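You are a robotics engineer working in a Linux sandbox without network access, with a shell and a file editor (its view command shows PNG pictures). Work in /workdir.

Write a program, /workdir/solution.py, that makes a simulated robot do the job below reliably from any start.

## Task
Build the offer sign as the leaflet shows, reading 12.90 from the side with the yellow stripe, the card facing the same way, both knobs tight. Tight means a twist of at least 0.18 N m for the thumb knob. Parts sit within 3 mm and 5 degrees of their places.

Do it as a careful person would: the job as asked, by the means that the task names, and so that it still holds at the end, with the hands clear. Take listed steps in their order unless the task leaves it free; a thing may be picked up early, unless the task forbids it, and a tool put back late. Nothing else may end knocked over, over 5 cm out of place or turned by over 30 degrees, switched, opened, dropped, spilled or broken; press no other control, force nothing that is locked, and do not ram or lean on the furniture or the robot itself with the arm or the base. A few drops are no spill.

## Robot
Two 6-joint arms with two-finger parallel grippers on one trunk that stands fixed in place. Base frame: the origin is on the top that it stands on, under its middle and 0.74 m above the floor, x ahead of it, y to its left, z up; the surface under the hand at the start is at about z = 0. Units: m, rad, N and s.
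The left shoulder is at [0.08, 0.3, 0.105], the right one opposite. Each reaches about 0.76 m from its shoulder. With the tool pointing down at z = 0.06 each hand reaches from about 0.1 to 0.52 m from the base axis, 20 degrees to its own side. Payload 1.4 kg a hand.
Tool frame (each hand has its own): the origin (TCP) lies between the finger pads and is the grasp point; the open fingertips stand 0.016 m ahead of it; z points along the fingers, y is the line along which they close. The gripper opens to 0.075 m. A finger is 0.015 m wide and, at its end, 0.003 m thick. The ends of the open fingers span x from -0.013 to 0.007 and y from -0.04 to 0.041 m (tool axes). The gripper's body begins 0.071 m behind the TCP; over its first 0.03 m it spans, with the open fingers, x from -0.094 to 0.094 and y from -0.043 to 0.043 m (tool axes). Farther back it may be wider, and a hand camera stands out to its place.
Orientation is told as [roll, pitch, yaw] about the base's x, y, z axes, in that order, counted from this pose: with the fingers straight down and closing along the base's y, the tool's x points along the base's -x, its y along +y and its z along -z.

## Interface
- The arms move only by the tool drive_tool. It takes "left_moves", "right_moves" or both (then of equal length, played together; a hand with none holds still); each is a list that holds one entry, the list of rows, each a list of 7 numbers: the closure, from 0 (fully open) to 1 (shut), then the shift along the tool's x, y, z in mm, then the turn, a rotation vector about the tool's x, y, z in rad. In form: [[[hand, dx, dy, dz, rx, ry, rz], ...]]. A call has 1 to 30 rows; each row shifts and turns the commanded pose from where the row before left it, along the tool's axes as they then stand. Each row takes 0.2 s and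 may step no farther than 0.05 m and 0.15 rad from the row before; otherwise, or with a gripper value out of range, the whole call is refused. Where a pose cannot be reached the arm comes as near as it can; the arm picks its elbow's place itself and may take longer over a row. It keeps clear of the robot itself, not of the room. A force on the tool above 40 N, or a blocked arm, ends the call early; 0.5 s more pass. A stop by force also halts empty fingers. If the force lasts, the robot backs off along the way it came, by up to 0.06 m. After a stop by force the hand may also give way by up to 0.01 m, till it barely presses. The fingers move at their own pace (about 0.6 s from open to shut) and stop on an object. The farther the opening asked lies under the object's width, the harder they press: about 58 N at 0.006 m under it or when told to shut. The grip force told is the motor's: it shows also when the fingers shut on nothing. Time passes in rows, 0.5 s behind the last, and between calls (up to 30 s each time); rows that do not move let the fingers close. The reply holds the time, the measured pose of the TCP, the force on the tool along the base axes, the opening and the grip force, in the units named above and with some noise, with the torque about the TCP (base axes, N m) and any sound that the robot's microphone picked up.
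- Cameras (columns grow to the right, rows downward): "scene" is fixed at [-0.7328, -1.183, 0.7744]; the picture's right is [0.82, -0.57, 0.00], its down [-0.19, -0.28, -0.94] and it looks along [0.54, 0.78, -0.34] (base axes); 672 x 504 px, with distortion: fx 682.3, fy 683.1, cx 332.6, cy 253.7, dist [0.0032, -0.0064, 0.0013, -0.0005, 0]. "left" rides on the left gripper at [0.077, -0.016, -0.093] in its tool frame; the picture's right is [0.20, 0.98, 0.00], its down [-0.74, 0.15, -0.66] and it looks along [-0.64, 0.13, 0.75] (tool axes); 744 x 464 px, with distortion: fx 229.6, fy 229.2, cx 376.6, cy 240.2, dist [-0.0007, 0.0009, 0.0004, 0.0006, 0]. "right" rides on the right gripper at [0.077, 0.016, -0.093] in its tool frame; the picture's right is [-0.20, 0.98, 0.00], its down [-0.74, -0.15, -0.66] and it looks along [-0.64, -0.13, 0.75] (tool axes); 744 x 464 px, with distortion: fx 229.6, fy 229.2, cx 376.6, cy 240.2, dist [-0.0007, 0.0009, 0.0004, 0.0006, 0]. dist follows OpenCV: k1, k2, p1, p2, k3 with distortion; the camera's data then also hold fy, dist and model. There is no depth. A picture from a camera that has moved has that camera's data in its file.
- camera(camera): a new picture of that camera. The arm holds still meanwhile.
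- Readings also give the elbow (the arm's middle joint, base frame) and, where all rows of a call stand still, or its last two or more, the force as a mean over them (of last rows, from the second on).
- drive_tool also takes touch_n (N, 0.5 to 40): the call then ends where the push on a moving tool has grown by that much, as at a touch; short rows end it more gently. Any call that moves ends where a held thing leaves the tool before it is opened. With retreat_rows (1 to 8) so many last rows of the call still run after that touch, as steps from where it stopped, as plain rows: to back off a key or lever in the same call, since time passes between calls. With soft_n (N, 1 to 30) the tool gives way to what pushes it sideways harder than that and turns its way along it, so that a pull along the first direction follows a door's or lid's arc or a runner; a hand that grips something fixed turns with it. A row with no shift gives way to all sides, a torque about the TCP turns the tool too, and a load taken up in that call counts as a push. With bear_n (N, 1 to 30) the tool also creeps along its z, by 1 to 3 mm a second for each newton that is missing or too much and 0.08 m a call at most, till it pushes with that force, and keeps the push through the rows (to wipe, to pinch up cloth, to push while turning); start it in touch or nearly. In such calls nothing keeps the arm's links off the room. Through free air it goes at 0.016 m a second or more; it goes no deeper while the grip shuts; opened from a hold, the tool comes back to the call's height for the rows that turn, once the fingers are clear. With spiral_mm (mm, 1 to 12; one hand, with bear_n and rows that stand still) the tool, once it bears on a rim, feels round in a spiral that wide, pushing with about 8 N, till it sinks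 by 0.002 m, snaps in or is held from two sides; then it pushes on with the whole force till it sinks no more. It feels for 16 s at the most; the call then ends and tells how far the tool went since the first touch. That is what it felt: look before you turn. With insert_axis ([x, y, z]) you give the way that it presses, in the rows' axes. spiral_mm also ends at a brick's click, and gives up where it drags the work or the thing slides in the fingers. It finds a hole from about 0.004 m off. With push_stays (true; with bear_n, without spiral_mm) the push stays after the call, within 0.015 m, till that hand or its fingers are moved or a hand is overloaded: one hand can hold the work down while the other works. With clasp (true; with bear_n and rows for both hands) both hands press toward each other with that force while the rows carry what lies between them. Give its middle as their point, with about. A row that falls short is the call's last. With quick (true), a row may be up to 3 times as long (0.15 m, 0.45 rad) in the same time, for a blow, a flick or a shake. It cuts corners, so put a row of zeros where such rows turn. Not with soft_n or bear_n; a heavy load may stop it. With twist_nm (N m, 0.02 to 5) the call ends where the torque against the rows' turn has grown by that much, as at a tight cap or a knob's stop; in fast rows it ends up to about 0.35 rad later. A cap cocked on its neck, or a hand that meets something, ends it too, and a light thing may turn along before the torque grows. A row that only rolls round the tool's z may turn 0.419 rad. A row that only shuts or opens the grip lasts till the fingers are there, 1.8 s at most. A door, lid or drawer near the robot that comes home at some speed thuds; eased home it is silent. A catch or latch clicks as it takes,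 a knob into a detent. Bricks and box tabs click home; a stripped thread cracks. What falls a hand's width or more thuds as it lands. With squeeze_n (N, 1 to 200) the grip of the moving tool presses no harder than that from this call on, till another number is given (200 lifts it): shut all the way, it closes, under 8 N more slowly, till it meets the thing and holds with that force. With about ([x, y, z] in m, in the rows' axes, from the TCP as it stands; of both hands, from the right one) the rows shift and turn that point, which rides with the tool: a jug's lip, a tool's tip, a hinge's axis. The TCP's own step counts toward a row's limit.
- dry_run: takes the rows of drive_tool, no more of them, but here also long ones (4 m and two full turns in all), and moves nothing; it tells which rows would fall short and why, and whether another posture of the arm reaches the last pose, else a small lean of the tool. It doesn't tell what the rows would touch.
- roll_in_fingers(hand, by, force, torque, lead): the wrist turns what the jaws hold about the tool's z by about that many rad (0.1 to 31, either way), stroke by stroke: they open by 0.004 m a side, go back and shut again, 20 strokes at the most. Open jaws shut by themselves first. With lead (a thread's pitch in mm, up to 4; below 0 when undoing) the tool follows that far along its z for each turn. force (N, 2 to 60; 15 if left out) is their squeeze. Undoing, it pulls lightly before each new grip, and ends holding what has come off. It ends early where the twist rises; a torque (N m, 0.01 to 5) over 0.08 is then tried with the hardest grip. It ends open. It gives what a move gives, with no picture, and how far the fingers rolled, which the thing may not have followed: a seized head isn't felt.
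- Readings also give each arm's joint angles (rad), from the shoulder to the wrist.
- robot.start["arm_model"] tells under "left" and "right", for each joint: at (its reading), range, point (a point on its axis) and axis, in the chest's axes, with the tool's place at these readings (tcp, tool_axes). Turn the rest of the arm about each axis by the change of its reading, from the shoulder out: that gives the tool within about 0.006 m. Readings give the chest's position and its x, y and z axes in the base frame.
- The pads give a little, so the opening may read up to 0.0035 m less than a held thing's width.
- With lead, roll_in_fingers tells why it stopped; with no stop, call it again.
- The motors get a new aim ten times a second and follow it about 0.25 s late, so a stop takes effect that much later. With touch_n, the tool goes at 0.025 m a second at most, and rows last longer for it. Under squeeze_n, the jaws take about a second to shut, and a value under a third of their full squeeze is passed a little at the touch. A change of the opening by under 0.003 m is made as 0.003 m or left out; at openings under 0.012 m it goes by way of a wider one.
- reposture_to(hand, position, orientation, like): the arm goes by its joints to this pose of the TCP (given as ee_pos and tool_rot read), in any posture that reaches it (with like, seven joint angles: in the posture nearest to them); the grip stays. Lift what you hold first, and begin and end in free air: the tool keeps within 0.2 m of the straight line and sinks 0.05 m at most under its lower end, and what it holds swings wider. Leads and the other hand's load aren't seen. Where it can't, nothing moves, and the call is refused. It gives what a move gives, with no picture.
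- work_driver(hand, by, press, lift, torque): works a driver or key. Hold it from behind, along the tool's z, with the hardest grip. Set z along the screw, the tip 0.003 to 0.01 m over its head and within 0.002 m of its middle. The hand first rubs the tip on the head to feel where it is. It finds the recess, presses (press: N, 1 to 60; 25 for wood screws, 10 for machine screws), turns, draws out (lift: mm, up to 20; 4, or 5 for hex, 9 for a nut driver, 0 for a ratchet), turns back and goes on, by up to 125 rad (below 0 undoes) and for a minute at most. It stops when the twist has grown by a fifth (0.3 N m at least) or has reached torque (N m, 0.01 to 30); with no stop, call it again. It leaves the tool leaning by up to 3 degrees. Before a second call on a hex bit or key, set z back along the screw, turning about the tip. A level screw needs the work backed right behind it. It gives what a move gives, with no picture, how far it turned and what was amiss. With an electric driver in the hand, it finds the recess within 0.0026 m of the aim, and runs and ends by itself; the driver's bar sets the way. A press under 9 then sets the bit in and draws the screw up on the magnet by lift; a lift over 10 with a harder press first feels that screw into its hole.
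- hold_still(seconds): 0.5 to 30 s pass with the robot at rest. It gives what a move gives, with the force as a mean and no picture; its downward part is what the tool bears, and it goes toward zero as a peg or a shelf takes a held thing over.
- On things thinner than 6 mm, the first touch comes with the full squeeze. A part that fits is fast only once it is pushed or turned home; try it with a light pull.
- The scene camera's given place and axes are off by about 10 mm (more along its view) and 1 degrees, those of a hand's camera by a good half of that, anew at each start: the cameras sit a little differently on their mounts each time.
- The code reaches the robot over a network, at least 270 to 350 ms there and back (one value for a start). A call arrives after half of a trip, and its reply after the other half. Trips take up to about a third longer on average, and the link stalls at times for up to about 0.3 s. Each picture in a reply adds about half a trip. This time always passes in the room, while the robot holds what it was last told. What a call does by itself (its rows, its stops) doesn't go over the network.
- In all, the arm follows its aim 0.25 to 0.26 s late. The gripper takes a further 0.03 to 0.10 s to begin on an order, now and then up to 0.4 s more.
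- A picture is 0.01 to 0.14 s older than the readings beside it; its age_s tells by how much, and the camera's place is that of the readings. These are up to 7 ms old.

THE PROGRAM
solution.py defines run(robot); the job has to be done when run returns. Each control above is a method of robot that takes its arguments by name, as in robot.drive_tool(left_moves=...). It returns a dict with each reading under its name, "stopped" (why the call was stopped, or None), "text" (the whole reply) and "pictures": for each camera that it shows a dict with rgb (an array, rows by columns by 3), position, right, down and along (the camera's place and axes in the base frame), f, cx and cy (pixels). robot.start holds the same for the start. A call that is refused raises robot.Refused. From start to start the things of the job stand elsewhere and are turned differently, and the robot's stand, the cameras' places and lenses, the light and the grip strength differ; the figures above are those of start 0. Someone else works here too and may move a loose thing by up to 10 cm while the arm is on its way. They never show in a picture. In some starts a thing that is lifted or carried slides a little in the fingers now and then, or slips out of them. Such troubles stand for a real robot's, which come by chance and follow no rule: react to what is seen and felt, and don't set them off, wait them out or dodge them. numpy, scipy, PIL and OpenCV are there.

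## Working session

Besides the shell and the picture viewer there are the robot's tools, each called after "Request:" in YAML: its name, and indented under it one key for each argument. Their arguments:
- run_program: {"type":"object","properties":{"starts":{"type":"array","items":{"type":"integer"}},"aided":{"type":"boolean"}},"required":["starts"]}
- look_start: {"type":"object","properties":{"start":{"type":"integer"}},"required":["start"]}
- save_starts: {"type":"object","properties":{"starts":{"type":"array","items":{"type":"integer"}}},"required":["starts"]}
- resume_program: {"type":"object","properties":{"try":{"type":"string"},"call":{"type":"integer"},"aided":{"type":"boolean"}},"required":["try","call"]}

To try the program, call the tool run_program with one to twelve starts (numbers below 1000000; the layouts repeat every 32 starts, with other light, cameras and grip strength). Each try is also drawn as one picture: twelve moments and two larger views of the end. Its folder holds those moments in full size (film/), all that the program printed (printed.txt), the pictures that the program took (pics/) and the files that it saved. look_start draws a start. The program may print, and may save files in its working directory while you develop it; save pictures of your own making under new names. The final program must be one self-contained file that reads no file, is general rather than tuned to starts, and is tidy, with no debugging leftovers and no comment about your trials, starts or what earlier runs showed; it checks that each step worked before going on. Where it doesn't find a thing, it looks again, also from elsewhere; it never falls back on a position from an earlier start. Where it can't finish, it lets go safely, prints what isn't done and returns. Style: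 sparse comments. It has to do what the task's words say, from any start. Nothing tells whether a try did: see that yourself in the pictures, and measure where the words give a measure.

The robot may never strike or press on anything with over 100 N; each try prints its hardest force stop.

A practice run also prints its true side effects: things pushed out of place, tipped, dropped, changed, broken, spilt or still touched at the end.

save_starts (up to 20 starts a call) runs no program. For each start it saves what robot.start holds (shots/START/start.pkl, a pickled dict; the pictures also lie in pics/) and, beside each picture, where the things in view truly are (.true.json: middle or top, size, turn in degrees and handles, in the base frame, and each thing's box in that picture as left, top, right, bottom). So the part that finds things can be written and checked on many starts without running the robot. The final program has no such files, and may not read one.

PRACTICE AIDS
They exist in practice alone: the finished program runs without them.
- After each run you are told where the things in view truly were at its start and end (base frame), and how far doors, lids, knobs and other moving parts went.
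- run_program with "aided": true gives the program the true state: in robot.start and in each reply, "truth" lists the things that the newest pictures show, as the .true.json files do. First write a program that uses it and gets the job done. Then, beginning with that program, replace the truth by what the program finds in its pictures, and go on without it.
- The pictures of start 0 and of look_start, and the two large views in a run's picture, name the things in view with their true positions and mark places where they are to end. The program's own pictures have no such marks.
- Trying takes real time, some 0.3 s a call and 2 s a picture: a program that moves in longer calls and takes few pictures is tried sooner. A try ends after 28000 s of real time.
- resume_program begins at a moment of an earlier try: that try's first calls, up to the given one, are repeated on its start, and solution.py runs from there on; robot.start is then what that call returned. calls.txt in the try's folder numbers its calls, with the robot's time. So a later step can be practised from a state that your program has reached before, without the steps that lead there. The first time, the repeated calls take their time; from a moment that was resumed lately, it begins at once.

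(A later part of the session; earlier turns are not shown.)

```bash
cd /workdir && export OMP_NUM_THREADS=1 && cat > dev/bring2.py <<'EOF'
from lay import *
def variants(rail,mark):
    shape, x = TILES[mark], TILE_PLACES[mark]
    clear, push = 0.006 * np.sign(x) * (mark != "."), -0.0015 * np.sign(x) * (mark in "10")
    end=[(clear, 0, 0.01), (push, 0, 0.01), (push / 2, 0, 0)]
    L=inv(place(TILE_RAIL)) @ place(shape, x)
    return [[Seat(rail,L,[(clear,0,.056)]+end)],[Seat(rail,L,[(clear,k*.034,.012),(clear,k*.017,.012)]+end) for k in (1,-1)],[Seat(rail,L,end)]]
for s in sys.argv[1:]:
    j=job_for(layouts()[s],Builder);b=j.base
    steps=[(j.posts[0],post_seats(b,-.1)),(j.posts[1],post_seats(b,.1)),(j.rails[0],rail_seats(b,TILE_RAIL,[.035,.06]))]
    for t,S in steps: t.T=S[0].place()
    out=[]
    for m in '.2910':
        t=j.tile[m];cs=[]
        for S in variants(j.rails[0],m):
            c=[]
            for o in (-.1,-.05,0):
                for a in j.arms: a.cal[OFFSET,3]=o
                c.append(int(sum(np.isfinite(np.min([j.hold_costs(a,t,x.poses()) for x in S],0)).sum() for a in j.arms)))
            cs.append(c)
        t.T=S[0].place()
        if min(cs[0])<4: out.append('%s%s'%(m,cs))
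    print(s,*out,flush=True)
EOF
(timeout 550 python dev/bring2.py 0 4 6 30 & timeout 550 python dev/bring2.py 16 18 27 23; wait)
```

```text
0 2[[1, 5, 9], [13, 14, 14], [15, 16, 16]] 9[[0, 1, 8], [16, 16, 16], [17, 17, 17]] 0[[0, 0, 5], [11, 11, 12], [14, 16, 17]]
4 2[[2, 2, 2], [0, 0, 0], [2, 2, 2]] 0[[0, 3, 8], [11, 11, 11], [11, 11, 11]]
16 2[[2, 3, 4], [4, 4, 5], [6, 6, 7]] 0[[2, 5, 10], [12, 12, 12], [15, 15, 15]]
18 9[[1, 1, 1], [3, 3, 3], [4, 4, 4]] 1[[3, 4, 6], [6, 6, 6], [7, 7, 7]]
6 2[[3, 9, 13], [15, 17, 17], [19, 19, 19]] 9[[0, 6, 17], [19, 19, 19], [20, 20, 20]] 0[[0, 6, 14], [12, 14, 14], [17, 19, 19]]
27 2[[2, 3, 3], [3, 4, 4], [5, 6, 6]] 9[[0, 0, 5], [15, 16, 16], [15, 16, 16]] 0[[0, 0, 0], [10, 12, 12], [11, 13, 13]]
30 1[[0, 2, 4], [4, 4, 4], [4, 4, 5]]
23
```

```bash
cd /workdir && export OMP_NUM_THREADS=1 && python - <<'EOF'
import sys;sys.path.insert(0,'tools')
from ed import *
sub('n_','def tile_seats','def card_seats','''def tile_seats(rail, mark):
    """A tile comes in clear of its inner neighbour, from above or from a side, and closes up to it.

    The outer ones push the row together.
    """
    shape, x = TILES[mark], TILE_PLACES[mark]
    clear, push = 0.006 * np.sign(x) * (mark != "."), -0.0015 * np.sign(x) * (mark in "10")
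    local, end = inv(place(TILE_RAIL)) @ place(shape, x), [(clear, 0, 0.01), (push, 0, 0.01), (push / 2, 0, 0)]
    return [Seat(rail, local, [(clear, 0, 0.056), *end]),
            *(Seat(rail, local, [(clear, y, 0.014), (clear, y / 2, 0.014), *end], 0.7) for y in (-0.034, 0.034))]


''')
sub('m_','    def back_out','    def withdraw','''    def back_out(self, arm, seat):
        """Lift the held thing straight off a seat that it is on, and draw it out sideways if it comes in so."""
        way, offset = pos(seat.poses()[[0, -1]]) - pos(arm.held.pose())
        for step in (max(way[2], 0) * EZ, way * [1, 1, 0] * (seat.path[0, 1] != 0)):
            if norm(offset[:2]) < 0.02 and norm(step) > 0.002:
                self.drive.line(arm, shifted(arm.tool(), step), 0.003, push=0)

''')
rep('m_','''        self.put(thing, nudged(PADS, slip) @ inv(plan.grasp @ PADS), IN_HAND, arm, TIP)
''','''        self.taken_from = thing.T
        self.put(thing, nudged(PADS, slip) @ inv(plan.grasp @ PADS), IN_HAND, arm, TIP)
''')
rep('m_','''        self.built, self.trusted, self.unread = set(), set(), set()
        self.tried, self.lost = [], []
''','''        self.built, self.trusted, self.unread, self.tumbled = set(), set(), set(), set()
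        self.tried, self.lost, self.taken_from = [], [], None
''')
rep('m_','''        self.drive.line(arm, shifted(seat.place(), -0.002 * EZ) @ inv(thing.T), 0.003, push=0)
''','''        self.drive.line(arm, shifted(seat.poses()[-1], -0.002 * EZ) @ inv(thing.T), 0.003, push=0)
''')
sub('r_','        for turns in stances_of(thing.shape):\n            spots = self.free_spots(thing, turns)\n','        raise Failure(f"there is no place','''        for turns, path in itertools.product(stances_of(thing.shape), (LIFT, LIFT + 0.005 * EZ)):
            spots = np.array([*self.free_spots(thing, turns), self.taken_from])
            spots = spots[pos(spots)[:, 2] < 0.03]
            costs = self.hold_costs(arm, thing, lifted(spots, path))[:, 0] + 3 * norm(pos(spots) - pos(thing.pose()))
            if costs.min(initial=np.inf) < np.inf:
                return self.set_down(arm, Seat(self.base, inv(self.base.T) @ spots[costs.argmin()], path, final=False))
''')
rep('k_','''def lifted(T):
    return np.array([shifted(T, lift) for lift in LIFT])''','''def lifted(T, path=LIFT):
    return np.array([shifted(T, lift) for lift in path])''')
rep('dev/plans.py',"    j=job_for(th,Builder);out=[];","    j=job_for(th,Builder)\n    for a in j.arms: a.cal[OFFSET,3]=float(os.environ.get('O4',0));a.cal[OFFSET,5]=float(os.environ.get('O6',0))*a.side\n    out=[];")
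rep('dev/plans.py',"if p.seat.path[-1][2] else '')","if p.seat.path[-1][2] else '')+(' SIDE' if p.seat.path[0][1] else '')")
EOF
cat > dev/allplans.sh <<'EOF'
export OMP_NUM_THREADS=1
timeout 575 python dev/plans.py $(seq 0 2 31) > /tmp/p0.txt 2>&1 &
timeout 575 python dev/plans.py $(seq 1 2 31) > /tmp/p1.txt 2>&1; wait
cat /tmp/p0.txt /tmp/p1.txt | awk '/early|Error/{print} !/early/{printf "%s", $1; n=split($0,a,"|"); for(i=1;i<=n;i++) if (a[i]~/RAKE|NONE|SIDE/) printf " |%s", a[i]; printf "; "}'
EOF
O4=-0.1 O6=0.07 bash dev/allplans.sh
```

```text
0 | 2:r2.8 w14 t-22 (-4,-2) > l1.2 w14 t0 (-13,6) SIDE  | 9:l2.4 w36 t0 (0,6) > l1.2 w14 t0 (13,6) SIDE  | 0:l3.1 w37 t0 (0,-2) > l1.6 w14 t7 (13,13) SIDE  | TOP:HOOK[-71.6, -32.2, -1.0]RAKE l c0.6 p17 len134 push0 > l2.6 w24 t-37 (110,-1) ;   early top rail HOOK[-94.7, -31.8, -1.0]RAKE l c0.9 p17 len133 push0
2 | 2:l2.4 w35 t0 (0,-2) > l1.2 w14 t0 (-13,6) SIDE  | 9:l2.3 w14 t-7 (-4,-2) > l1.2 w14 t0 (13,6) SIDE  | 0:l3.2 w14 t-30 (-4,-2) > l1.6 w14 t7 (13,13) SIDE ;   early top rail TOP[-82.9, 7.0, 8.0]RAKE l c5.4 p53 len35 push0
  early top rail HOOK[-84.8, 48.0, -1.0]RAKE l c2.5 p53 len148 push0
  early top rail HOOK[-64.7, 28.9, -1.0]RAKE l c2.2 p21 len74 push0
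  early top rail l4.2 w24 t30 (110,0)
4 | 0:l1.6 w14 t0 (4,12) SIDE ;   early knob HOOK[16.7, -29.6, 3.0]RAKE r c4.7 p49 len74 push0
6 | TR:HOOK[73.1, -32.7, 0.0]RAKE l c-0.1 p17 len134 push0 > HOOK[-85.2, -29.3, 0.0]RAKE l c0.7 p17 len148 push0 > HOOK[100.3, -29.0, 0.0]RAKE l c-0.0 p17 len134 push0 > r3.0 w24 t-37 (-99,0) d60  | 9:r2.1 w14 t-14 (13,13) SIDE  | 0:l3.0 w37 t-45 (0,6) > l1.4 w14 t7 (13,13) SIDE ; 8; 30 | 2:l2.6 w14 t-37 (-4,-2) > r1.1 w14 t0 (-13,6) SIDE  | 1:r3.6 w31 t0 (0,-2) > r1.8 w14 t0 (-10,6) SIDE ; 12; 16 | 0:r2.4 w14 t14 (13,13) SIDE ; 18 | 9:r2.1 w14 t-14 (13,13) SIDE ; 20 | 9:r1.2 w14 t-7 (4,13) SIDE ; 10; 14;   early knob l1.4 w28 t14 (0,-3)
22; 24 | 9:r2.1 w14 t-14 (13,13) SIDE ; 26 | 0:r1.5 w14 t0 (4,12) SIDE ; 1; 3; 5;   early top rail HOOK[67.7, -43.4, -1.0]RAKE l c1.1 p30 len148 push0
7 | 0:l2.9 w37 t0 (0,-2) > l1.5 w14 t0 (4,12) SIDE ; 9; 11 | 9:l1.3 w14 t0 (13,6) SIDE  | 0:l1.6 w14 t0 (4,12) SIDE  | TOP:HOOK[-71.2, -32.0, -1.0]RAKE l c0.9 p17 len73 push0 > l2.5 w24 t-37 (110,-1) ; 13; 19; 15 | 9:r2.1 w14 t-14 (13,13) SIDE ; 17 | 0:r1.5 w14 t0 (4,12) SIDE ; 21 | 9:r2.1 w14 t-14 (13,13) SIDE  | 1:l2.2 w14 t0 (-10,6) SIDE ; 23 | .:r1.0 w17 t-30 (0,-2) SIDE ; 25 | 2:l1.3 w14 t0 (-13,6) SIDE  | 9:r2.1 w14 t-14 (13,13) SIDE ; 27 | 9:r1.3 w14 t0 (13,6) SIDE  | 0:r1.8 w14 t0 (4,12) SIDE ; 29; 31; 
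```

```bash
cd /workdir && export OMP_NUM_THREADS=1 && cat > dev/t6.py <<'EOF'
from lay import *
for s,name in (('0',2),('11',2),('6',0)):
  for o4,o6 in ((0,0),(-.1,0),(-.1,.07)):
    j=job_for(layouts()[s],Builder);b=j.base
    for a in j.arms: a.cal[OFFSET,3]=o4;a.cal[OFFSET,5]=o6*a.side
    steps=[(j.posts[0],post_seats(b,-.1)),(j.posts[1],post_seats(b,.1)),(j.rails[0],rail_seats(b,TILE_RAIL,[0,.035,.06]))]+[(j.tile[m],tile_seats(j.rails[0],m)) for m in '.2910']
    steps+=[(j.rails[1],rail_seats(b,CARD_RAIL,[0,.015])),(j.card,card_seats(j.rails[1])),(j.rails[2],rail_seats(b,TOP_RAIL,[0]))]
    for t,S in steps:
        if t is j.rails[name]: break
        t.T=S[0].place()
    print(s,o4,o6,t.name,r1(pos(t.T)),round(np.degrees(yaw_of(t.T))),end=' ')
    for a in j.arms:
        f=j.hold_costs(a,t,lifted(t.T));br=np.min([j.hold_costs(a,t,x.poses()) for x in S],0);print(a.name,np.isfinite(f).sum(),np.isfinite(br).sum(),np.isfinite(f+br).sum(),end=' ')
    print()
EOF
python dev/t6.py | cut -c1-400
```

```text
0 0 0 top rail [500.0, 671.0, 6.0] 72 left 47 52 0 right 0 218 0 
0 -0.1 0 top rail [500.0, 671.0, 6.0] 72 left 47 6 0 right 0 218 0 
0 -0.1 0.07 top rail [500.0, 671.0, 6.0] 72 left 47 6 0 right 0 218 0 
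11 0 0 top rail [504.0, 599.0, 6.0] 96 left 88 52 0 right 0 218 0 
11 -0.1 0 top rail [504.0, 599.0, 6.0] 96 left 84 6 0 right 0 218 0 
11 -0.1 0.07 top rail [504.0, 599.0, 6.0] 96 left 84 6 0 right 0 218 0 
6 0 0 tile rail [445.0, 396.0, 7.0] 115 left 936 62 42 right 0 234 0 
6 -0.1 0 tile rail [445.0, 396.0, 7.0] 115 left 894 0 0 right 0 234 0 
6 -0.1 0.07 tile rail [445.0, 396.0, 7.0] 115 left 897 0 0 right 0 234 0 
```

```bash
cd /workdir && export OMP_NUM_THREADS=1 && python - <<'EOF'
import sys;sys.path.insert(0,'tools')
from ed import *
sub('k_','    def free_spots','    def onward_costs','''    def free_spots(self, thing, turns, count=500, shared=False):
        """Poses in which a thing can be set down on the table, clear of all else; shared ones lie between the arms."""
        places = grid(np.arange(0.02, 0.62, 0.01), np.arange(-0.7, 0.7, 0.01), [0])
        reach = np.array([norm(places - arm.home) for arm in self.arms])
        places = places[self.vacant(places + 0.005 * EZ) & (reach.max(0) < 0.62 if shared else reach.min(0) < 0.5)]
        rests = RNG.choice(thing.shape.resting(turns), 4000)
        poses = frame(RNG.choice(places, 4000), rot(2, RNG.uniform(0, 2 * np.pi, 4000))) @ rests
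        room = gaps_to_boxes(apply(poses, thing.shape.rim), 0, self.obstacles([thing])).min(1)
        return poses[room > (0.014 if shared else 0.022)][:count]

''')
rep('k_','''        for turns, regrasps in ((usual, 0), (usual if upright else np.vstack([usual, usual, any_way]), 2)):
            spots = self.free_spots(thing, turns)[:300 if regrasps else 500]
''','''        for turns, regrasps in [(usual, 0)] + 3 * [(usual if upright else np.vstack([usual, usual, any_way]), 2)]:
            spots = np.vstack([self.free_spots(thing, turns, 500 - 125 * regrasps),
                               self.free_spots(thing, turns, 75 * regrasps, shared=True)])
''')
EOF
(O4=-0.1 timeout 500 python dev/plans.py 0 11 & O4=-0.1 timeout 500 python dev/plans.py 6 2; wait) | tr '|' '\n' | grep "TOP\|TR:\|early\|P:l.*s\|^[0-9]"
```

```text
  early top rail HOOK[-94.7, -31.8, -1.0]RAKE l c0.9 p17 len133 push0
2 87s P:l0.2 w12 t-37 (0,-2) 
 TR:l3.2 w24 t-37 (-109,0) d60 
 TOP:l2.6 w24 t-37 (110,-1) 
0 131s P:l0.2 w12 t-37 (0,-2) 
 TR:l2.9 w24 t-37 (110,0) d60 
 TOP:HOOK[-71.6, -32.2, -1.0]RAKE l c0.6 p17 len134 push0 > l2.6 w24 t-37 (110,-1) 
11 113s P:l0.2 w12 t-37 (0,-2) 
 TR:l3.2 w24 t-37 (-109,0) d60 
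 TOP:HOOK[-71.2, -32.0, -1.0]RAKE l c0.9 p17 len73 push0 > l2.5 w24 t-37 (110,-1) 
  early knob HOOK[16.7, -29.6, 3.0]RAKE r c4.7 p49 len74 push0
6 238s P:l0.4 w12 t-37 (0,-2) 
 TR:HOOK[73.1, -32.7, 0.0]RAKE l c-0.1 p17 len134 push0 > HOOK[-85.2, -29.3, 0.0]RAKE l c0.7 p17 len148 push0 > HOOK[100.3, -29.0, 0.0]RAKE l c-0.0 p17 len134 push0 > r3.0 w24 t-37 (-99,0) d60 
 TOP:l4.5 w24 t-45 (0,1) > r0.9 w24 t-45 (0,1) 
```

```bash
cd /workdir && export OMP_NUM_THREADS=1 && cat > dev/t6.py <<'EOF'
from lay import *
s,name=sys.argv[1],int(sys.argv[2])
j=job_for(layouts()[s],Builder);b=j.base
for a in j.arms: a.cal[OFFSET,3]=-.1
steps=[(j.posts[0],post_seats(b,-.1)),(j.posts[1],post_seats(b,.1)),(j.rails[0],rail_seats(b,TILE_RAIL,[0,.035,.06]))]+[(j.tile[m],tile_seats(j.rails[0],m)) for m in '.2910']
steps+=[(j.rails[1],rail_seats(b,CARD_RAIL,[0,.015])),(j.card,card_seats(j.rails[1])),(j.rails[2],rail_seats(b,TOP_RAIL,[0]))]
for t,S in steps:
    if t is j.rails[name]: break
    t.T=S[0].place()
def wrapf(n,show):
    f=getattr(j,n)
    def g(*a,**k):
        t0=time.time();r=f(*a,**k);print(s,n,'%.1fs'%(time.time()-t0),show(r));return r
    setattr(j,n,g)
wrapf('free_spots',len);wrapf('onward_costs',lambda r:(np.isfinite(r).sum(),np.sort(r)[:3]));wrapf('set_down_options',len);wrapf('best_plan',lambda r:r and r.cost)
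j.plan(t,S)
EOF
(python dev/t6.py 6 0 > /tmp/a.txt & python dev/t6.py 0 2 > /tmp/b.txt; wait); head -14 /tmp/a.txt; head -14 /tmp/b.txt
```

```text
6 best_plan 0.0s None
6 free_spots 0.8s 500
6 free_spots 0.7s 0
6 onward_costs 0.6s (np.int64(0), array([inf, inf, inf]))
6 free_spots 0.7s 250
6 free_spots 0.7s 150
6 onward_costs 7.2s (np.int64(0), array([inf, inf, inf]))
6 free_spots 0.6s 250
6 free_spots 0.7s 150
6 onward_costs 7.0s (np.int64(0), array([inf, inf, inf]))
6 free_spots 0.7s 250
6 free_spots 0.7s 150
6 onward_costs 6.9s (np.int64(0), array([inf, inf, inf]))
0 best_plan 0.0s None
0 free_spots 0.5s 500
0 free_spots 0.5s 0
0 onward_costs 0.4s (np.int64(0), array([inf, inf, inf]))
0 free_spots 0.5s 250
0 free_spots 0.5s 150
0 onward_costs 9.0s (np.int64(0), array([inf, inf, inf]))
0 free_spots 0.5s 250
0 free_spots 0.6s 150
0 onward_costs 9.1s (np.int64(0), array([inf, inf, inf]))
0 free_spots 0.5s 250
0 free_spots 0.5s 150
0 onward_costs 9.3s (np.int64(0), array([inf, inf, inf]))
```

```bash
cd /workdir && export OMP_NUM_THREADS=1 && python - <<'EOF'
import sys;sys.path.insert(0,'tools')
from ed import *
rep('k_','''        for arm, costs in ahead.items():
            among = np.r_[grasps.various(costs, 10), grasps.central[:None if regrasps else 0]]
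''','''        above = (apply(spots[:30, None] @ grasps.poses, HAND_CORNERS)[..., 2].min(-1) > 0.001).any(0)
        for arm, costs in ahead.items():
            costs = np.where(above, costs, np.inf)
            among = np.r_[grasps.various(costs, 10), RNG.permutation(np.flatnonzero(costs < np.inf))[:12],
                          grasps.central[above[grasps.central] & (regrasps > 0)]]
''')
rep('k_','''OPENING, TIGHTEST =''','''HAND_CORNERS = np.array([TIP, (-0.091, 0, -0.053), (0.105, 0, -0.1), (0, 0.045, -0.07), (0, -0.045, -0.07)])
OPENING, TIGHTEST =''')
EOF
(python dev/t6.py 6 0 > /tmp/a.txt & python dev/t6.py 0 2 > /tmp/b.txt; wait); head -14 /tmp/a.txt; head -14 /tmp/b.txt
```

```text
6 best_plan 0.0s None
6 free_spots 0.7s 500
6 free_spots 0.6s 0
6 onward_costs 0.5s (np.int64(44), array([2.6388, 2.8912, 2.8992]))
6 set_down_options 0.5s 568
6 best_plan 0.0s 5.7477145345536815
0 best_plan 0.0s None
0 free_spots 0.5s 500
0 free_spots 0.5s 0
0 onward_costs 1.6s (np.int64(468), array([2.1886, 2.1896, 2.1897]))
0 set_down_options 0.1s 98
0 best_plan 0.0s 5.367060409688333
```

```bash
cd /workdir && export OMP_NUM_THREADS=1 && python - <<'EOF'
import sys;sys.path.insert(0,'tools')
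from ed import *
rep('k_','[(usual, 0)] + 3 * [','[(usual, 0)] + 2 * [')
rep('m_','''        self.built, self.trusted, self.unread, self.tumbled = set(), set(), set(), set()
''','''        self.built, self.trusted, self.unread = set(), set(), set()
''')
rep('j1','''        self.stowed = [*self.posts, self.card]
''','''        self.stowed, self.tumbled = [*self.posts, self.card], set()
''')
rep('j1','''centre, radius, turns=UPRIGHT):
        """Give the things''','''centre, radius, turns=UPRIGHT, least=0.38):
        """Give the things''')
rep('j1','if score > 0.38 and missing','if score > least and missing')
rep('j1','''            for radius, times in ((0.17, 2.5), (0.17, 5), (0.35, 3), (0.8, 3)):
''','''            for radius, times, least in ((0.17, 2.5, 0.52), (0.17, 5, 0.38), (0.35, 3, 0.38), (0.8, 3, 0.38)):
''')
rep('j1','''                    self.assign([thing], [thing.shape], self.pictures, centre, radius, rests_of(thing.shape))
''','''                    turns = np.array([R for R in rests_of(thing.shape) if R[2, 2] > -0.5 or thing in self.tumbled])
                    self.assign([thing], [thing.shape], self.pictures, centre, radius, turns, least)
''')
sub('r_','        self.find_again(things, guesses)\n','        note("found"','''        if arm or was[2, 3] > 0.03:
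            self.tumbled.add(first)
        self.find_again(things, guesses)
        if first.T is not None and norm(pos(first.T) - pos(was)) < 0.006:
            self.trusted.add(first)
        for thing in self.known():
            if thing in things and thing.name[-1] in PRICE:
                self.unread.add(thing)
            elif thing in things and thing.T[2, 3] < 0.03 and (thing in self.tumbled or thing.T[2, 2] < 0.9):
                self.tumbled.add(thing)
                self.turn_over(thing)
''')
rep('r_','''        for _ in range(4):
            try:
                return self.insert(arm, seat) if seat.final''','''        for attempt in range(4):
            try:
                return self.insert(arm, seat) if seat.final''')
rep('r_','''            self.park(self.other(arm))
            seat = self.seat_for(arm, seats)
''','''            self.park(self.other(arm))
            if attempt % 2 and thing in self.tumbled and thing.shape.colour == DARK:
                middle = frame(thing.shape.boxes[0, :3])
                thing.T = thing.T @ middle @ frame(R=rot(0, np.pi)) @ inv(middle)
            seat = self.seat_for(arm, seats)
''')
rep('r_','''"""Bring a thing that has just been lifted to its seat; if it won't go in, set it down again."""
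''','''"""Bring a thing that has just been lifted to its seat; if it won't go in, set it down again.

        A black part that has tumbled and twice fails to go in is taken to be upside down.
        """
''')
rep('r_','''        cost = min(self.hold_costs(arm, thing, lifted(thing.T)).min() for arm in self.arms)
''','''        count = sum(np.isfinite(self.hold_costs(arm, thing, lifted(thing.T))).sum() for arm in self.arms)
''')
rep('r_','''        return cost < np.inf

    def gather''','''        return count >= 6

    def gather''')
EOF
cat > dev/r_side.py <<'EOF'
_ts=tile_seats
def tile_seats(rail,mark):
    S=_ts(rail,mark);S[0].cost=1.5;S[1].cost=S[2].cost=0;return S
EOF
python tools/build.py dev/common.py dev/r_side.py dev/r_all.py; bash dev/allplans.sh
```

```text
0 | 0:l2.2 w14 t-37 (13,12) SIDE ;   early top rail l4.6 w24 t30 (-33,0)
2;   early top rail TOP[-82.9, 7.0, 8.0]RAKE l c5.4 p53 len35 push0
  early top rail HOOK[-84.8, 48.0, -1.0]RAKE l c2.5 p53 len148 push0
  early top rail HOOK[-64.7, 28.9, -1.0]RAKE l c2.2 p21 len74 push0
  early top rail l3.4 w24 t22 (98,-1)
4;   early knob HOOK[16.7, -29.6, 3.0]RAKE r c4.7 p49 len74 push0
  early knob r1.4 w28 t-45 (0,-1)
6; 8; 30; 12; 16; 18 | 9:r2.1 w14 t-14 (13,13) SIDE ; 20; 10; 14;   early knob l1.0 w28 t14 (0,-3)
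22; 24 | 9:r2.0 w14 t-14 (13,13) SIDE ; 26; 1; 3; 5;   early top rail HOOK[67.7, -43.4, -1.0]RAKE l c1.1 p30 len148 push0
7; 9; 11; 13; 19; 15 | 9:r2.0 w14 t-14 (13,13) SIDE ; 17; 21 | 9:r2.0 w14 t-14 (13,13) SIDE ; 23;   early top rail l2.6 w24 t14 (10,0)
25 | .:l1.1 w17 t7 (0,6) SIDE  | 9:r2.0 w14 t-14 (13,13) SIDE ; 27 | 0:r1.4 w14 t0 (4,12) SIDE ; 29; 31; 
```

Request:
run_program:
  starts: [68,70,39,59,63,32]
  aided: true

```text
start 68: the program ran to its end; ended at 2476 s after 1062 calls; force stops 0; side effects: none; picture: runs/030_start68/film.png
truly, at the start (base frame, m): tile rail middle [0.054, 0.719, 0.007], turned -82.0 degrees; card rail middle [0.325, 0.818, 0.01], turned -107.0 degrees; top rail middle [0.591, 0.759, 0.006], turned -45.0 degrees; sign post middle [0.34, 0.497, 0.091], turned -92.0 degrees; sign post middle [0.338, 0.437, 0.091], turned -92.0 degrees; offer card middle [0.383, 0.466, 0.043], turned -92.0 degrees; figure one tile middle [0.247, 0.094, 0.025], turned -163.0 degrees; figure two tile middle [0.133, 0.345, 0.025], turned 77.0 degrees; decimal point tile middle [0.103, 0.122, 0.025], turned 114.0 degrees; figure nine tile middle [0.162, 0.097, 0.025], turned 116.0 degrees; figure zero tile middle [0.405, 0.304, 0.025], turned -135.0 degrees; thumb knob middle [0.343, 0.661, 0.01], turned 90.0 degrees; back stop middle [0.38, -0.325, 0.048], turned -90.0 degrees; back stop middle [0.42, -0.325, 0.048], turned -90.0 degrees; back stop middle [0.46, -0.325, 0.048], turned -90.0 degrees; slotted plate holder middle [0.42, -0.26, 0.008], turned -90.0 degrees
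truly, at the end (base frame, m): tile rail middle [0.25, 0.45, 0.047], turned -90.0 degrees; card rail middle [0.25, 0.45, 0.104], turned -90.0 degrees; top rail middle [0.25, 0.451, 0.168], turned 90.0 degrees; sign post middle [0.25, 0.55, 0.099], turned -3.0 degrees; sign post middle [0.25, 0.35, 0.099], turned -93.0 degrees; offer card middle [0.25, 0.45, 0.136], turned -90.0 degrees; figure one tile middle [0.251, 0.513, 0.073], turned -90.0 degrees; figure two tile middle [0.25, 0.479, 0.073], turned -90.0 degrees; decimal point tile middle [0.25, 0.453, 0.073], turned -90.0 degrees; figure nine tile middle [0.25, 0.427, 0.073], turned -90.0 degrees; figure zero tile middle [0.25, 0.389, 0.073], turned -90.0 degrees; thumb knob middle [0.25, 0.35, 0.184], turned 172.0 degrees; thumb knob middle [0.25, 0.55, 0.184], turned 55.0 degrees; sign base middle [0.25, 0.45, 0.018], turned -90.0 degrees; post holder middle [0.359, 0.466, 0.012], turned -91.0 degrees; lane divider middle [0.27, -0.293, 0.026], turned -91.0 degrees
r posture reaches the last pose from here; it does with the tool turned by [-0.262, 0.052, 0.0] rad about the base axes)"]
ODD 355 ["left hand would fall short: row 12 (row 12: the arm would meet the robot's body; short by 0.004 m and 0.035 rad; no clear posture reaches the last pose from here; it does with the tool turned by [-0.262, 0.052, 0.0] rad about the base axes)"]
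ODD 356 ["left hand would fall short: row 12 (row 12: the arm would meet the robot's body; short by 0.004 m and 0.035 rad; no clear posture reaches the last pose from here; it does with the tool turned by [-0.262, 0.052, 0.0] rad about the base axes)"]
ODD 357 ["left hand would fall short: row 12 (row 12: the arm would meet the robot's body; short by 0.004 m and 0.035 rad; no clear posture reaches the last pose from here; it does with the tool turned by [-0.262, 0.052, 0.0] rad about the base axes)"]
ODD 358 ["left hand would fall short: row 12 (row 12: the arm would meet the robot's body; short by 0.004 m and 0.035 rad; no clear posture reaches the last pose from here; it does with the tool turned by [-0.262, 0.052, 0.0] rad about the base axes)"]
ODD 359 ["left hand would fall short: row 12 (row 12: the arm would meet the robot's body; short by 0.004 m and 0.035 rad; no clear posture reaches the last pose from here; it does with the tool turned by [-0.262, 0.052, 0.0] rad about the base axes)"]
ODD 360 ["left hand would fall short: row 12 (row 12: the arm would meet the robot's body; short by 0.004 m and 0.035 rad; no clear posture reaches the last pose from here; it does with the tool turned by [-0.262, 0.052, 0.0] rad about the base axes)"]
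ODD 361 ["left hand would fall short: row 12 (row 12: the arm would meet the robot's body; short by 0.004 m and 0.035 rad; no clear posture reaches the last pose from here; it does with the tool turned by [-0.262, 0.052, 0.0] rad about the base axes)"]
ODD 362 ["left hand would fall short: row 12 (row 12: the arm would meet the robot's body; short by 0.004 m and 0.035 rad; no clear posture reaches the last pose from here; it does with the tool turned by [-0.262, 0.052, 0.0] rad about the base axes)"]
ODD 363 ["left hand would fall short: row 12 (row 12: the arm would meet the robot's body; short by 0.004 m and 0.035 rad; no clear posture reaches the last pose from here; it does with the tool turned by [-0.262, 0.052, 0.0] rad about the base axes)"]
ODD 364 ['every row is in reach']
ODD 857 ['every row is in reach']
DONE
cpu 183 calls 1062 rss 520

start 70: the program ran to its end; ended at 902 s after 311 calls; force stops 0; side effects: none; picture: runs/030_start70/film.png
truly, at the start (base frame, m): tile rail middle [0.445, 0.396, 0.007], turned 115.0 degrees; card rail middle [0.579, 0.257, 0.01], turned -135.0 degrees; top rail middle [0.647, 0.254, 0.006], turned -135.0 degrees; sign post middle [0.463, 0.066, 0.091], turned -156.0 degrees; sign post middle [0.408, 0.042, 0.091], turned -156.0 degrees; offer card middle [0.453, 0.013, 0.043], turned -156.0 degrees; figure one tile middle [0.327, -0.047, 0.025], turned -168.0 degrees; figure two tile middle [0.147, -0.151, 0.025], turned 74.0 degrees; decimal point tile middle [0.223, -0.065, 0.025], turned 7.0 degrees; figure zero tile middle [0.045, 0.079, 0.025], turned 19.0 degrees; thumb knob middle [0.677, -0.011, 0.01], turned 120.0 degrees; thumb knob middle [0.45, 0.24, 0.01], turned 6.0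 degrees; offer sign leaflet middle [0.392, -0.289, 0.133], turned -135.0 degrees; sign base middle [0.283, 0.141, 0.018], turned -135.0 degrees; post holder middle [0.443, 0.035, 0.012], turned -156.0 degrees; figure three tile middle [0.081, -0.152, 0.025], turned -131.0 degrees
truly, at the end (base frame, m): tile rail middle [0.445, 0.396, 0.007], turned 115.0 degrees; card rail middle [0.579, 0.257, 0.01], turned -135.0 degrees; top rail middle [0.647, 0.254, 0.006], turned -135.0 degrees; sign post middle [0.463, 0.066, 0.091], turned -156.0 degrees; sign post middle [0.408, 0.042, 0.091], turned -156.0 degrees; offer card middle [0.453, 0.013, 0.043], turned -156.0 degrees; figure one tile middle [0.327, -0.047, 0.025], turned -168.0 degrees; figure two tile middle [0.147, -0.151, 0.025], turned 74.0 degrees; decimal point tile middle [0.223, -0.065, 0.025], turned 7.0 degrees; figure nine tile middle [0.282, -0.203, 0.025], turned -162.0 degrees; figure zero tile middle [0.045, 0.079, 0.025], turned 19.0 degrees; thumb knob middle [0.45, 0.24, 0.01], turned 6.0 degrees; offer sign leaflet middle [0.392, -0.289, 0.133], turned -135.0 degrees; peach price fence middle [-0.039, -0.477, 0.026], turned -135.0 degrees; aloe price fence middle [-0.067, -0.449, 0.026], turned -135.0 degrees; violet price fence middle [-0.095, -0.421, 0.026], turned -135.0 degrees
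BAD []
FAILED in drawing far parts nearer Failure('the knob is nowhere to be seen')
cpu 130 calls 311 rss 391

start 39: the program ran to its end; ended at 2712 s after 1121 calls; force stops 0; side effects: none; picture: runs/030_start39/film.png
truly, at the start (base frame, m): tile rail middle [0.102, 0.722, 0.007], turned 80.0 degrees; card rail middle [0.283, 0.787, 0.01], turned 52.0 degrees; top rail middle [0.506, 0.64, 0.006], turned 124.0 degrees; sign post middle [0.355, 0.431, 0.091], turned -89.0 degrees; sign post middle [0.356, 0.371, 0.091], turned -89.0 degrees; offer card middle [0.399, 0.402, 0.043], turned -89.0 degrees; figure one tile middle [0.416, 0.129, 0.025], turned 126.0 degrees; figure two tile middle [0.404, 0.227, 0.025], turned 44.0 degrees; decimal point tile middle [0.48, 0.279, 0.025], turned 118.0 degrees; figure nine tile middle [0.321, 0.242, 0.025], turned 45.0 degrees; figure zero tile middle [0.132, 0.491, 0.025], turned 92.0 degrees; thumb knob middle [0.328, 0.654, 0.01], turned 166.0 degrees; thumb knob middle [0.279, 0.646, 0.01], turned -11.0 degrees; back stop middle [0.38, -0.325, 0.048], turned -90.0 degrees; back stop middle [0.42, -0.325, 0.048], turned -90.0 degrees; back stop middle [0.46, -0.325, 0.048], turned -90.0 degrees
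truly, at the end (base frame, m): tile rail middle [0.25, 0.45, 0.047], turned 90.0 degrees; card rail middle [0.25, 0.45, 0.104], turned 90.0 degrees; top rail middle [0.251, 0.45, 0.168], turned -90.0 degrees; sign post middle [0.25, 0.55, 0.099], turned -2.0 degrees; sign post middle [0.25, 0.35, 0.099], turned -93.0 degrees; offer card middle [0.25, 0.45, 0.136], turned -90.0 degrees; figure one tile middle [0.25, 0.513, 0.073], turned -90.0 degrees; figure two tile middle [0.25, 0.48, 0.073], turned -90.0 degrees; decimal point tile middle [0.25, 0.454, 0.073], turned -91.0 degrees; figure nine tile middle [0.25, 0.427, 0.073], turned -90.0 degrees; figure zero tile middle [0.25, 0.389, 0.073], turned -91.0 degrees; thumb knob middle [0.25, 0.55, 0.184], turned 114.0 degrees; thumb knob middle [0.25, 0.35, 0.184], turned -37.0 degrees; sign base middle [0.25, 0.45, 0.018], turned -90.0 degrees; lane divider middle [0.27, -0.293, 0.026], turned -91.0 degrees; back stop middle [0.38, -0.325, 0.048], turned -90.0 degrees
BAD []
ODD 353 ['every row is in reach']
ODD 506 ['every row is in reach']
DONE
cpu 203 calls 1121 rss 495

start 59: the program ran to its end; ended at 4700 s after 1747 calls; force stops 0; side effects: none; picture: runs/030_start59/film.png
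truly, at the start (base frame, m): tile rail middle [0.418, -0.015, 0.007], turned -3.0 degrees; card rail middle [0.266, 0.185, 0.01], turned 104.0 degrees; top rail middle [0.469, 0.168, 0.006], turned -2.0 degrees; sign post middle [0.356, -0.163, 0.091], turned -92.0 degrees; sign post middle [0.353, -0.223, 0.091], turned -92.0 degrees; offer card middle [0.399, -0.195, 0.043], turned -92.0 degrees; figure one tile middle [0.173, -0.377, 0.025], turned -25.0 degrees; figure two tile middle [0.055, -0.447, 0.025], turned 164.0 degrees; decimal point tile middle [0.378, -0.504, 0.025], turned 131.0 degrees; figure nine tile middle [0.264, -0.369, 0.025], turned -150.0 degrees; figure zero tile middle [0.111, -0.604, 0.025], turned 166.0 degrees; thumb knob middle [0.193, 0.066, 0.01], turned -69.0 degrees; thumb knob middle [0.051, -0.145, 0.01], turned 85.0 degrees; post holder middle [0.375, -0.194, 0.012], turned -92.0 degrees; offer sign leaflet middle [0.569, -0.357, 0.133], turned -87.0 degrees; sign base middle [0.2, -0.2, 0.018], turned -90.0 degrees
truly, at the end (base frame, m): tile rail middle [0.2, -0.199, 0.047], turned -90.0 degrees; card rail middle [0.253, 0.235, 0.01], turned 103.0 degrees; top rail middle [0.469, 0.168, 0.006], turned -2.0 degrees; sign post middle [0.2, -0.1, 0.099], turned -90.0 degrees; sign post middle [0.2, -0.3, 0.099], turned -90.0 degrees; offer card middle [0.399, -0.195, 0.043], turned -92.0 degrees; figure one tile middle [0.173, -0.377, 0.025], turned -25.0 degrees; figure two tile middle [0.055, -0.447, 0.025], turned 164.0 degrees; decimal point tile middle [0.209, -0.451, 0.007], turned -9.0 degrees; figure nine tile middle [0.264, -0.369, 0.025], turned -150.0 degrees; figure zero tile middle [0.111, -0.604, 0.025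], turned 166.0 degrees; thumb knob middle [0.193, 0.066, 0.01], turned -69.0 degrees; thumb knob middle [0.051, -0.145, 0.01], turned 85.0 degrees; figure six tile middle [0.183, -0.48, 0.025], turned -92.0 degrees; figure three tile middle [0.265, -0.55, 0.025], turned -86.0 degrees; sign base middle [0.2, -0.2, 0.018], turned -90.0 degrees
BAD []
ODD 164 ['every row is in reach']
STOP 215 stopped in row 6 (right hand): the held thing left the tool; the commanded pose is now the measured one
ODD 608 ['every row is in reach']
ODD 864 ['every row is in reach']
ODD 865 ['right hand would fall short: row 5, 6, 7, 8, 9, 10, 11 (row 5: the arm would meet the other arm; short by 0.012 m and 0.052 rad; another posture of the arm reaches the last pose)']
ODD 1250 ['every row is in reach']
ODD 1494 ['every row is in reach']
STOP 1675 stopped in row 5 (right hand): the held thing left the tool; the commanded pose is now the measured one
ODD 1697 ['every row is in reach']
STOP 1710 stopped in row 22 (right hand): the held thing left the tool; the commanded pose is now the measured one
FAILED in the price OutOfReach('the tile . is out of reach')
cpu 472 calls 1747 rss 491

start 63: the program ran to its end; ended at 2502 s after 1051 calls; force stops 0; side effects: none; picture: runs/030_start63/film.png
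truly, at the start (base frame, m): tile rail middle [0.22, 0.37, 0.007], turned 104.0 degrees; card rail middle [0.542, 0.275, 0.01], turned 77.0 degrees; top rail middle [0.378, 0.333, 0.006], turned 90.0 degrees; sign post middle [0.356, 0.066, 0.091], turned -96.0 degrees; sign post middle [0.35, 0.006, 0.091], turned -96.0 degrees; offer card middle [0.397, 0.032, 0.043], turned -96.0 degrees; figure one tile middle [0.419, -0.279, 0.025], turned 173.0 degrees; figure two tile middle [0.381, -0.184, 0.025], turned -97.0 degrees; decimal point tile middle [0.503, 0.129, 0.025], turned 10.0 degrees; figure nine tile middle [0.481, -0.024, 0.025], turned -37.0 degrees; figure zero tile middle [0.141, -0.299, 0.025], turned -130.0 degrees; thumb knob middle [0.451, 0.412, 0.01], turned 6.0 degrees; thumb knob middle [0.136, 0.068, 0.01], turned 63.0 degrees; figure three tile middle [0.315, -0.3, 0.025], turned -86.0 degrees; figure six tile middle [0.235, -0.23, 0.025], turned -92.0 degrees; offer sign leaflet middle [0.624, -0.15, 0.133], turned -90.0 degrees
truly, at the end (base frame, m): tile rail middle [0.25, 0.05, 0.047], turned 90.0 degrees; card rail middle [0.25, 0.05, 0.104], turned -90.0 degrees; top rail middle [0.25, 0.051, 0.168], turned -90.0 degrees; sign post middle [0.25, 0.15, 0.099], turned -92.0 degrees; sign post middle [0.25, -0.05, 0.099], turned -93.0 degrees; offer card middle [0.25, 0.05, 0.136], turned -90.0 degrees; figure one tile middle [0.25, 0.115, 0.073], turned -90.0 degrees; figure two tile middle [0.25, 0.082, 0.073], turned -90.0 degrees; decimal point tile middle [0.25, 0.055, 0.073], turned -90.0 degrees; figure nine tile middle [0.25, 0.029, 0.073], turned -90.0 degrees; figure zero tile middle [0.249, -0.009, 0.073], turned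 -90.0 degrees; thumb knob middle [0.25, 0.15, 0.184], turned -61.0 degrees; thumb knob middle [0.25, -0.05, 0.184], turned 17.0 degrees; lane divider middle [0.27, -0.599, 0.026], turned -92.0 degrees; lane divider middle [0.27, -0.646, 0.026], turned -89.0 degrees; figure three tile middle [0.315, -0.3, 0.025], turned -86.0 degrees
BAD []
ODD 461 ['left hand would fall short: row 6, 7, 8, 9, 10, 11, 12 (row 6: the arm would meet the other arm; short by 0.041 m and 0.314 rad; no clear posture reaches the last pose from here)']
ODD 462 ['left hand would fall short: row 4, 5, 6, 7, 8, 9, 10, 11, 12 (row 4: the arm would meet the other arm; short by 0.034 m and 0.227 rad; another posture of the arm reaches the last pose)']
DONE
cpu 191 calls 1051 rss 500

start 32: the program ran to its end; ended at 2679 s after 1085 calls; force stops 0; side effects: none; picture: runs/030_start32/film.png
truly, at the start (base frame, m): tile rail middle [0.095, 0.544, 0.007], turned 16.0 degrees; card rail middle [0.18, 0.656, 0.01], turned -18.0 degrees; top rail middle [0.5, 0.671, 0.006], turned 72.0 degrees; sign post middle [0.352, 0.439, 0.091], turned -97.0 degrees; sign post middle [0.345, 0.38, 0.091], turned -97.0 degrees; offer card middle [0.392, 0.404, 0.043], turned -97.0 degrees; figure one tile middle [0.356, 0.094, 0.025], turned -168.0 degrees; figure two tile middle [0.43, -0.028, 0.025], turned 53.0 degrees; decimal point tile middle [0.352, 0.26, 0.025], turned 64.0 degrees; figure nine tile middle [0.163, 0.193, 0.025], turned 140.0 degrees; figure zero tile middle [0.3, 0.112, 0.025], turned -31.0 degrees; thumb knob middle [0.46, 0.388, 0.01], turned 172.0 degrees; violet price fence middle [0.38, -0.315, 0.026], turned -90.0 degrees; aloe price fence middle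 [0.42, -0.315, 0.026], turned -90.0 degrees; peach price fence middle [0.46, -0.315, 0.026], turned -90.0 degrees; slotted plate holder middle [0.42, -0.36, 0.008], turned -90.0 degrees
truly, at the end (base frame, m): tile rail middle [0.25, 0.35, 0.047], turned -90.0 degrees; card rail middle [0.25, 0.35, 0.104], turned -90.0 degrees; top rail middle [0.251, 0.351, 0.168], turned 90.0 degrees; sign post middle [0.25, 0.45, 0.099], turned -93.0 degrees; sign post middle [0.25, 0.25, 0.099], turned -93.0 degrees; offer card middle [0.25, 0.35, 0.136], turned -90.0 degrees; figure one tile middle [0.25, 0.413, 0.073], turned -90.0 degrees; figure two tile middle [0.25, 0.38, 0.073], turned -90.0 degrees; decimal point tile middle [0.25, 0.353, 0.073], turned -90.0 degrees; figure nine tile middle [0.25, 0.326, 0.073], turned -91.0 degrees; figure zero tile middle [0.25, 0.289, 0.073], turned -91.0 degrees; thumb knob middle [0.25, 0.25, 0.184], turned 97.0 degrees; thumb knob middle [0.25, 0.45, 0.184], turned 93.0 degrees; lane divider middle [0.27, -0.393, 0.026], turned -91.0 degrees; back stop middle [0.38, -0.425, 0.048], turned -90.0 degrees; lane divider middle [0.27, -0.346, 0.026], turned -89.0 degrees
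BAD []
ODD 349 ['left hand would fall short: row 6, 7, 8, 9, 10, 11, 12 (row 6: the arm would meet the other arm; short by 0.02 m and 0.07 rad; no clear posture reaches the last pose from here; it does with the tool turned by [0.262, 0.017, -0.052] rad about the base axes)']
ODD 350 ['left hand would fall short: row 5, 6, 7, 8, 9, 10, 11, 12 (row 5: the arm would meet the other arm; short by 0.013 m and 0.035 rad; another posture of the arm reaches the last pose)']
ODD 351 ['left hand would fall short: row 5, 6, 7, 8, 9, 10, 11, 12 (row 5: the arm would meet the other arm; short by 0.028 m and 0.035 rad; another posture of the arm reaches the last pose)']
ODD 377 ['left hand would fall short: row 11, 12 (row 11: the arm would meet the other arm; short by 0.004 m and 0.14 rad; no clear posture reaches the last pose from here; it does with the tool turned by [-0.244, 0.105, 0.0] rad about the base axes)']
ODD 676 ['every row is in reach']
DONE
cpu 193 calls 1085 rss 509
```

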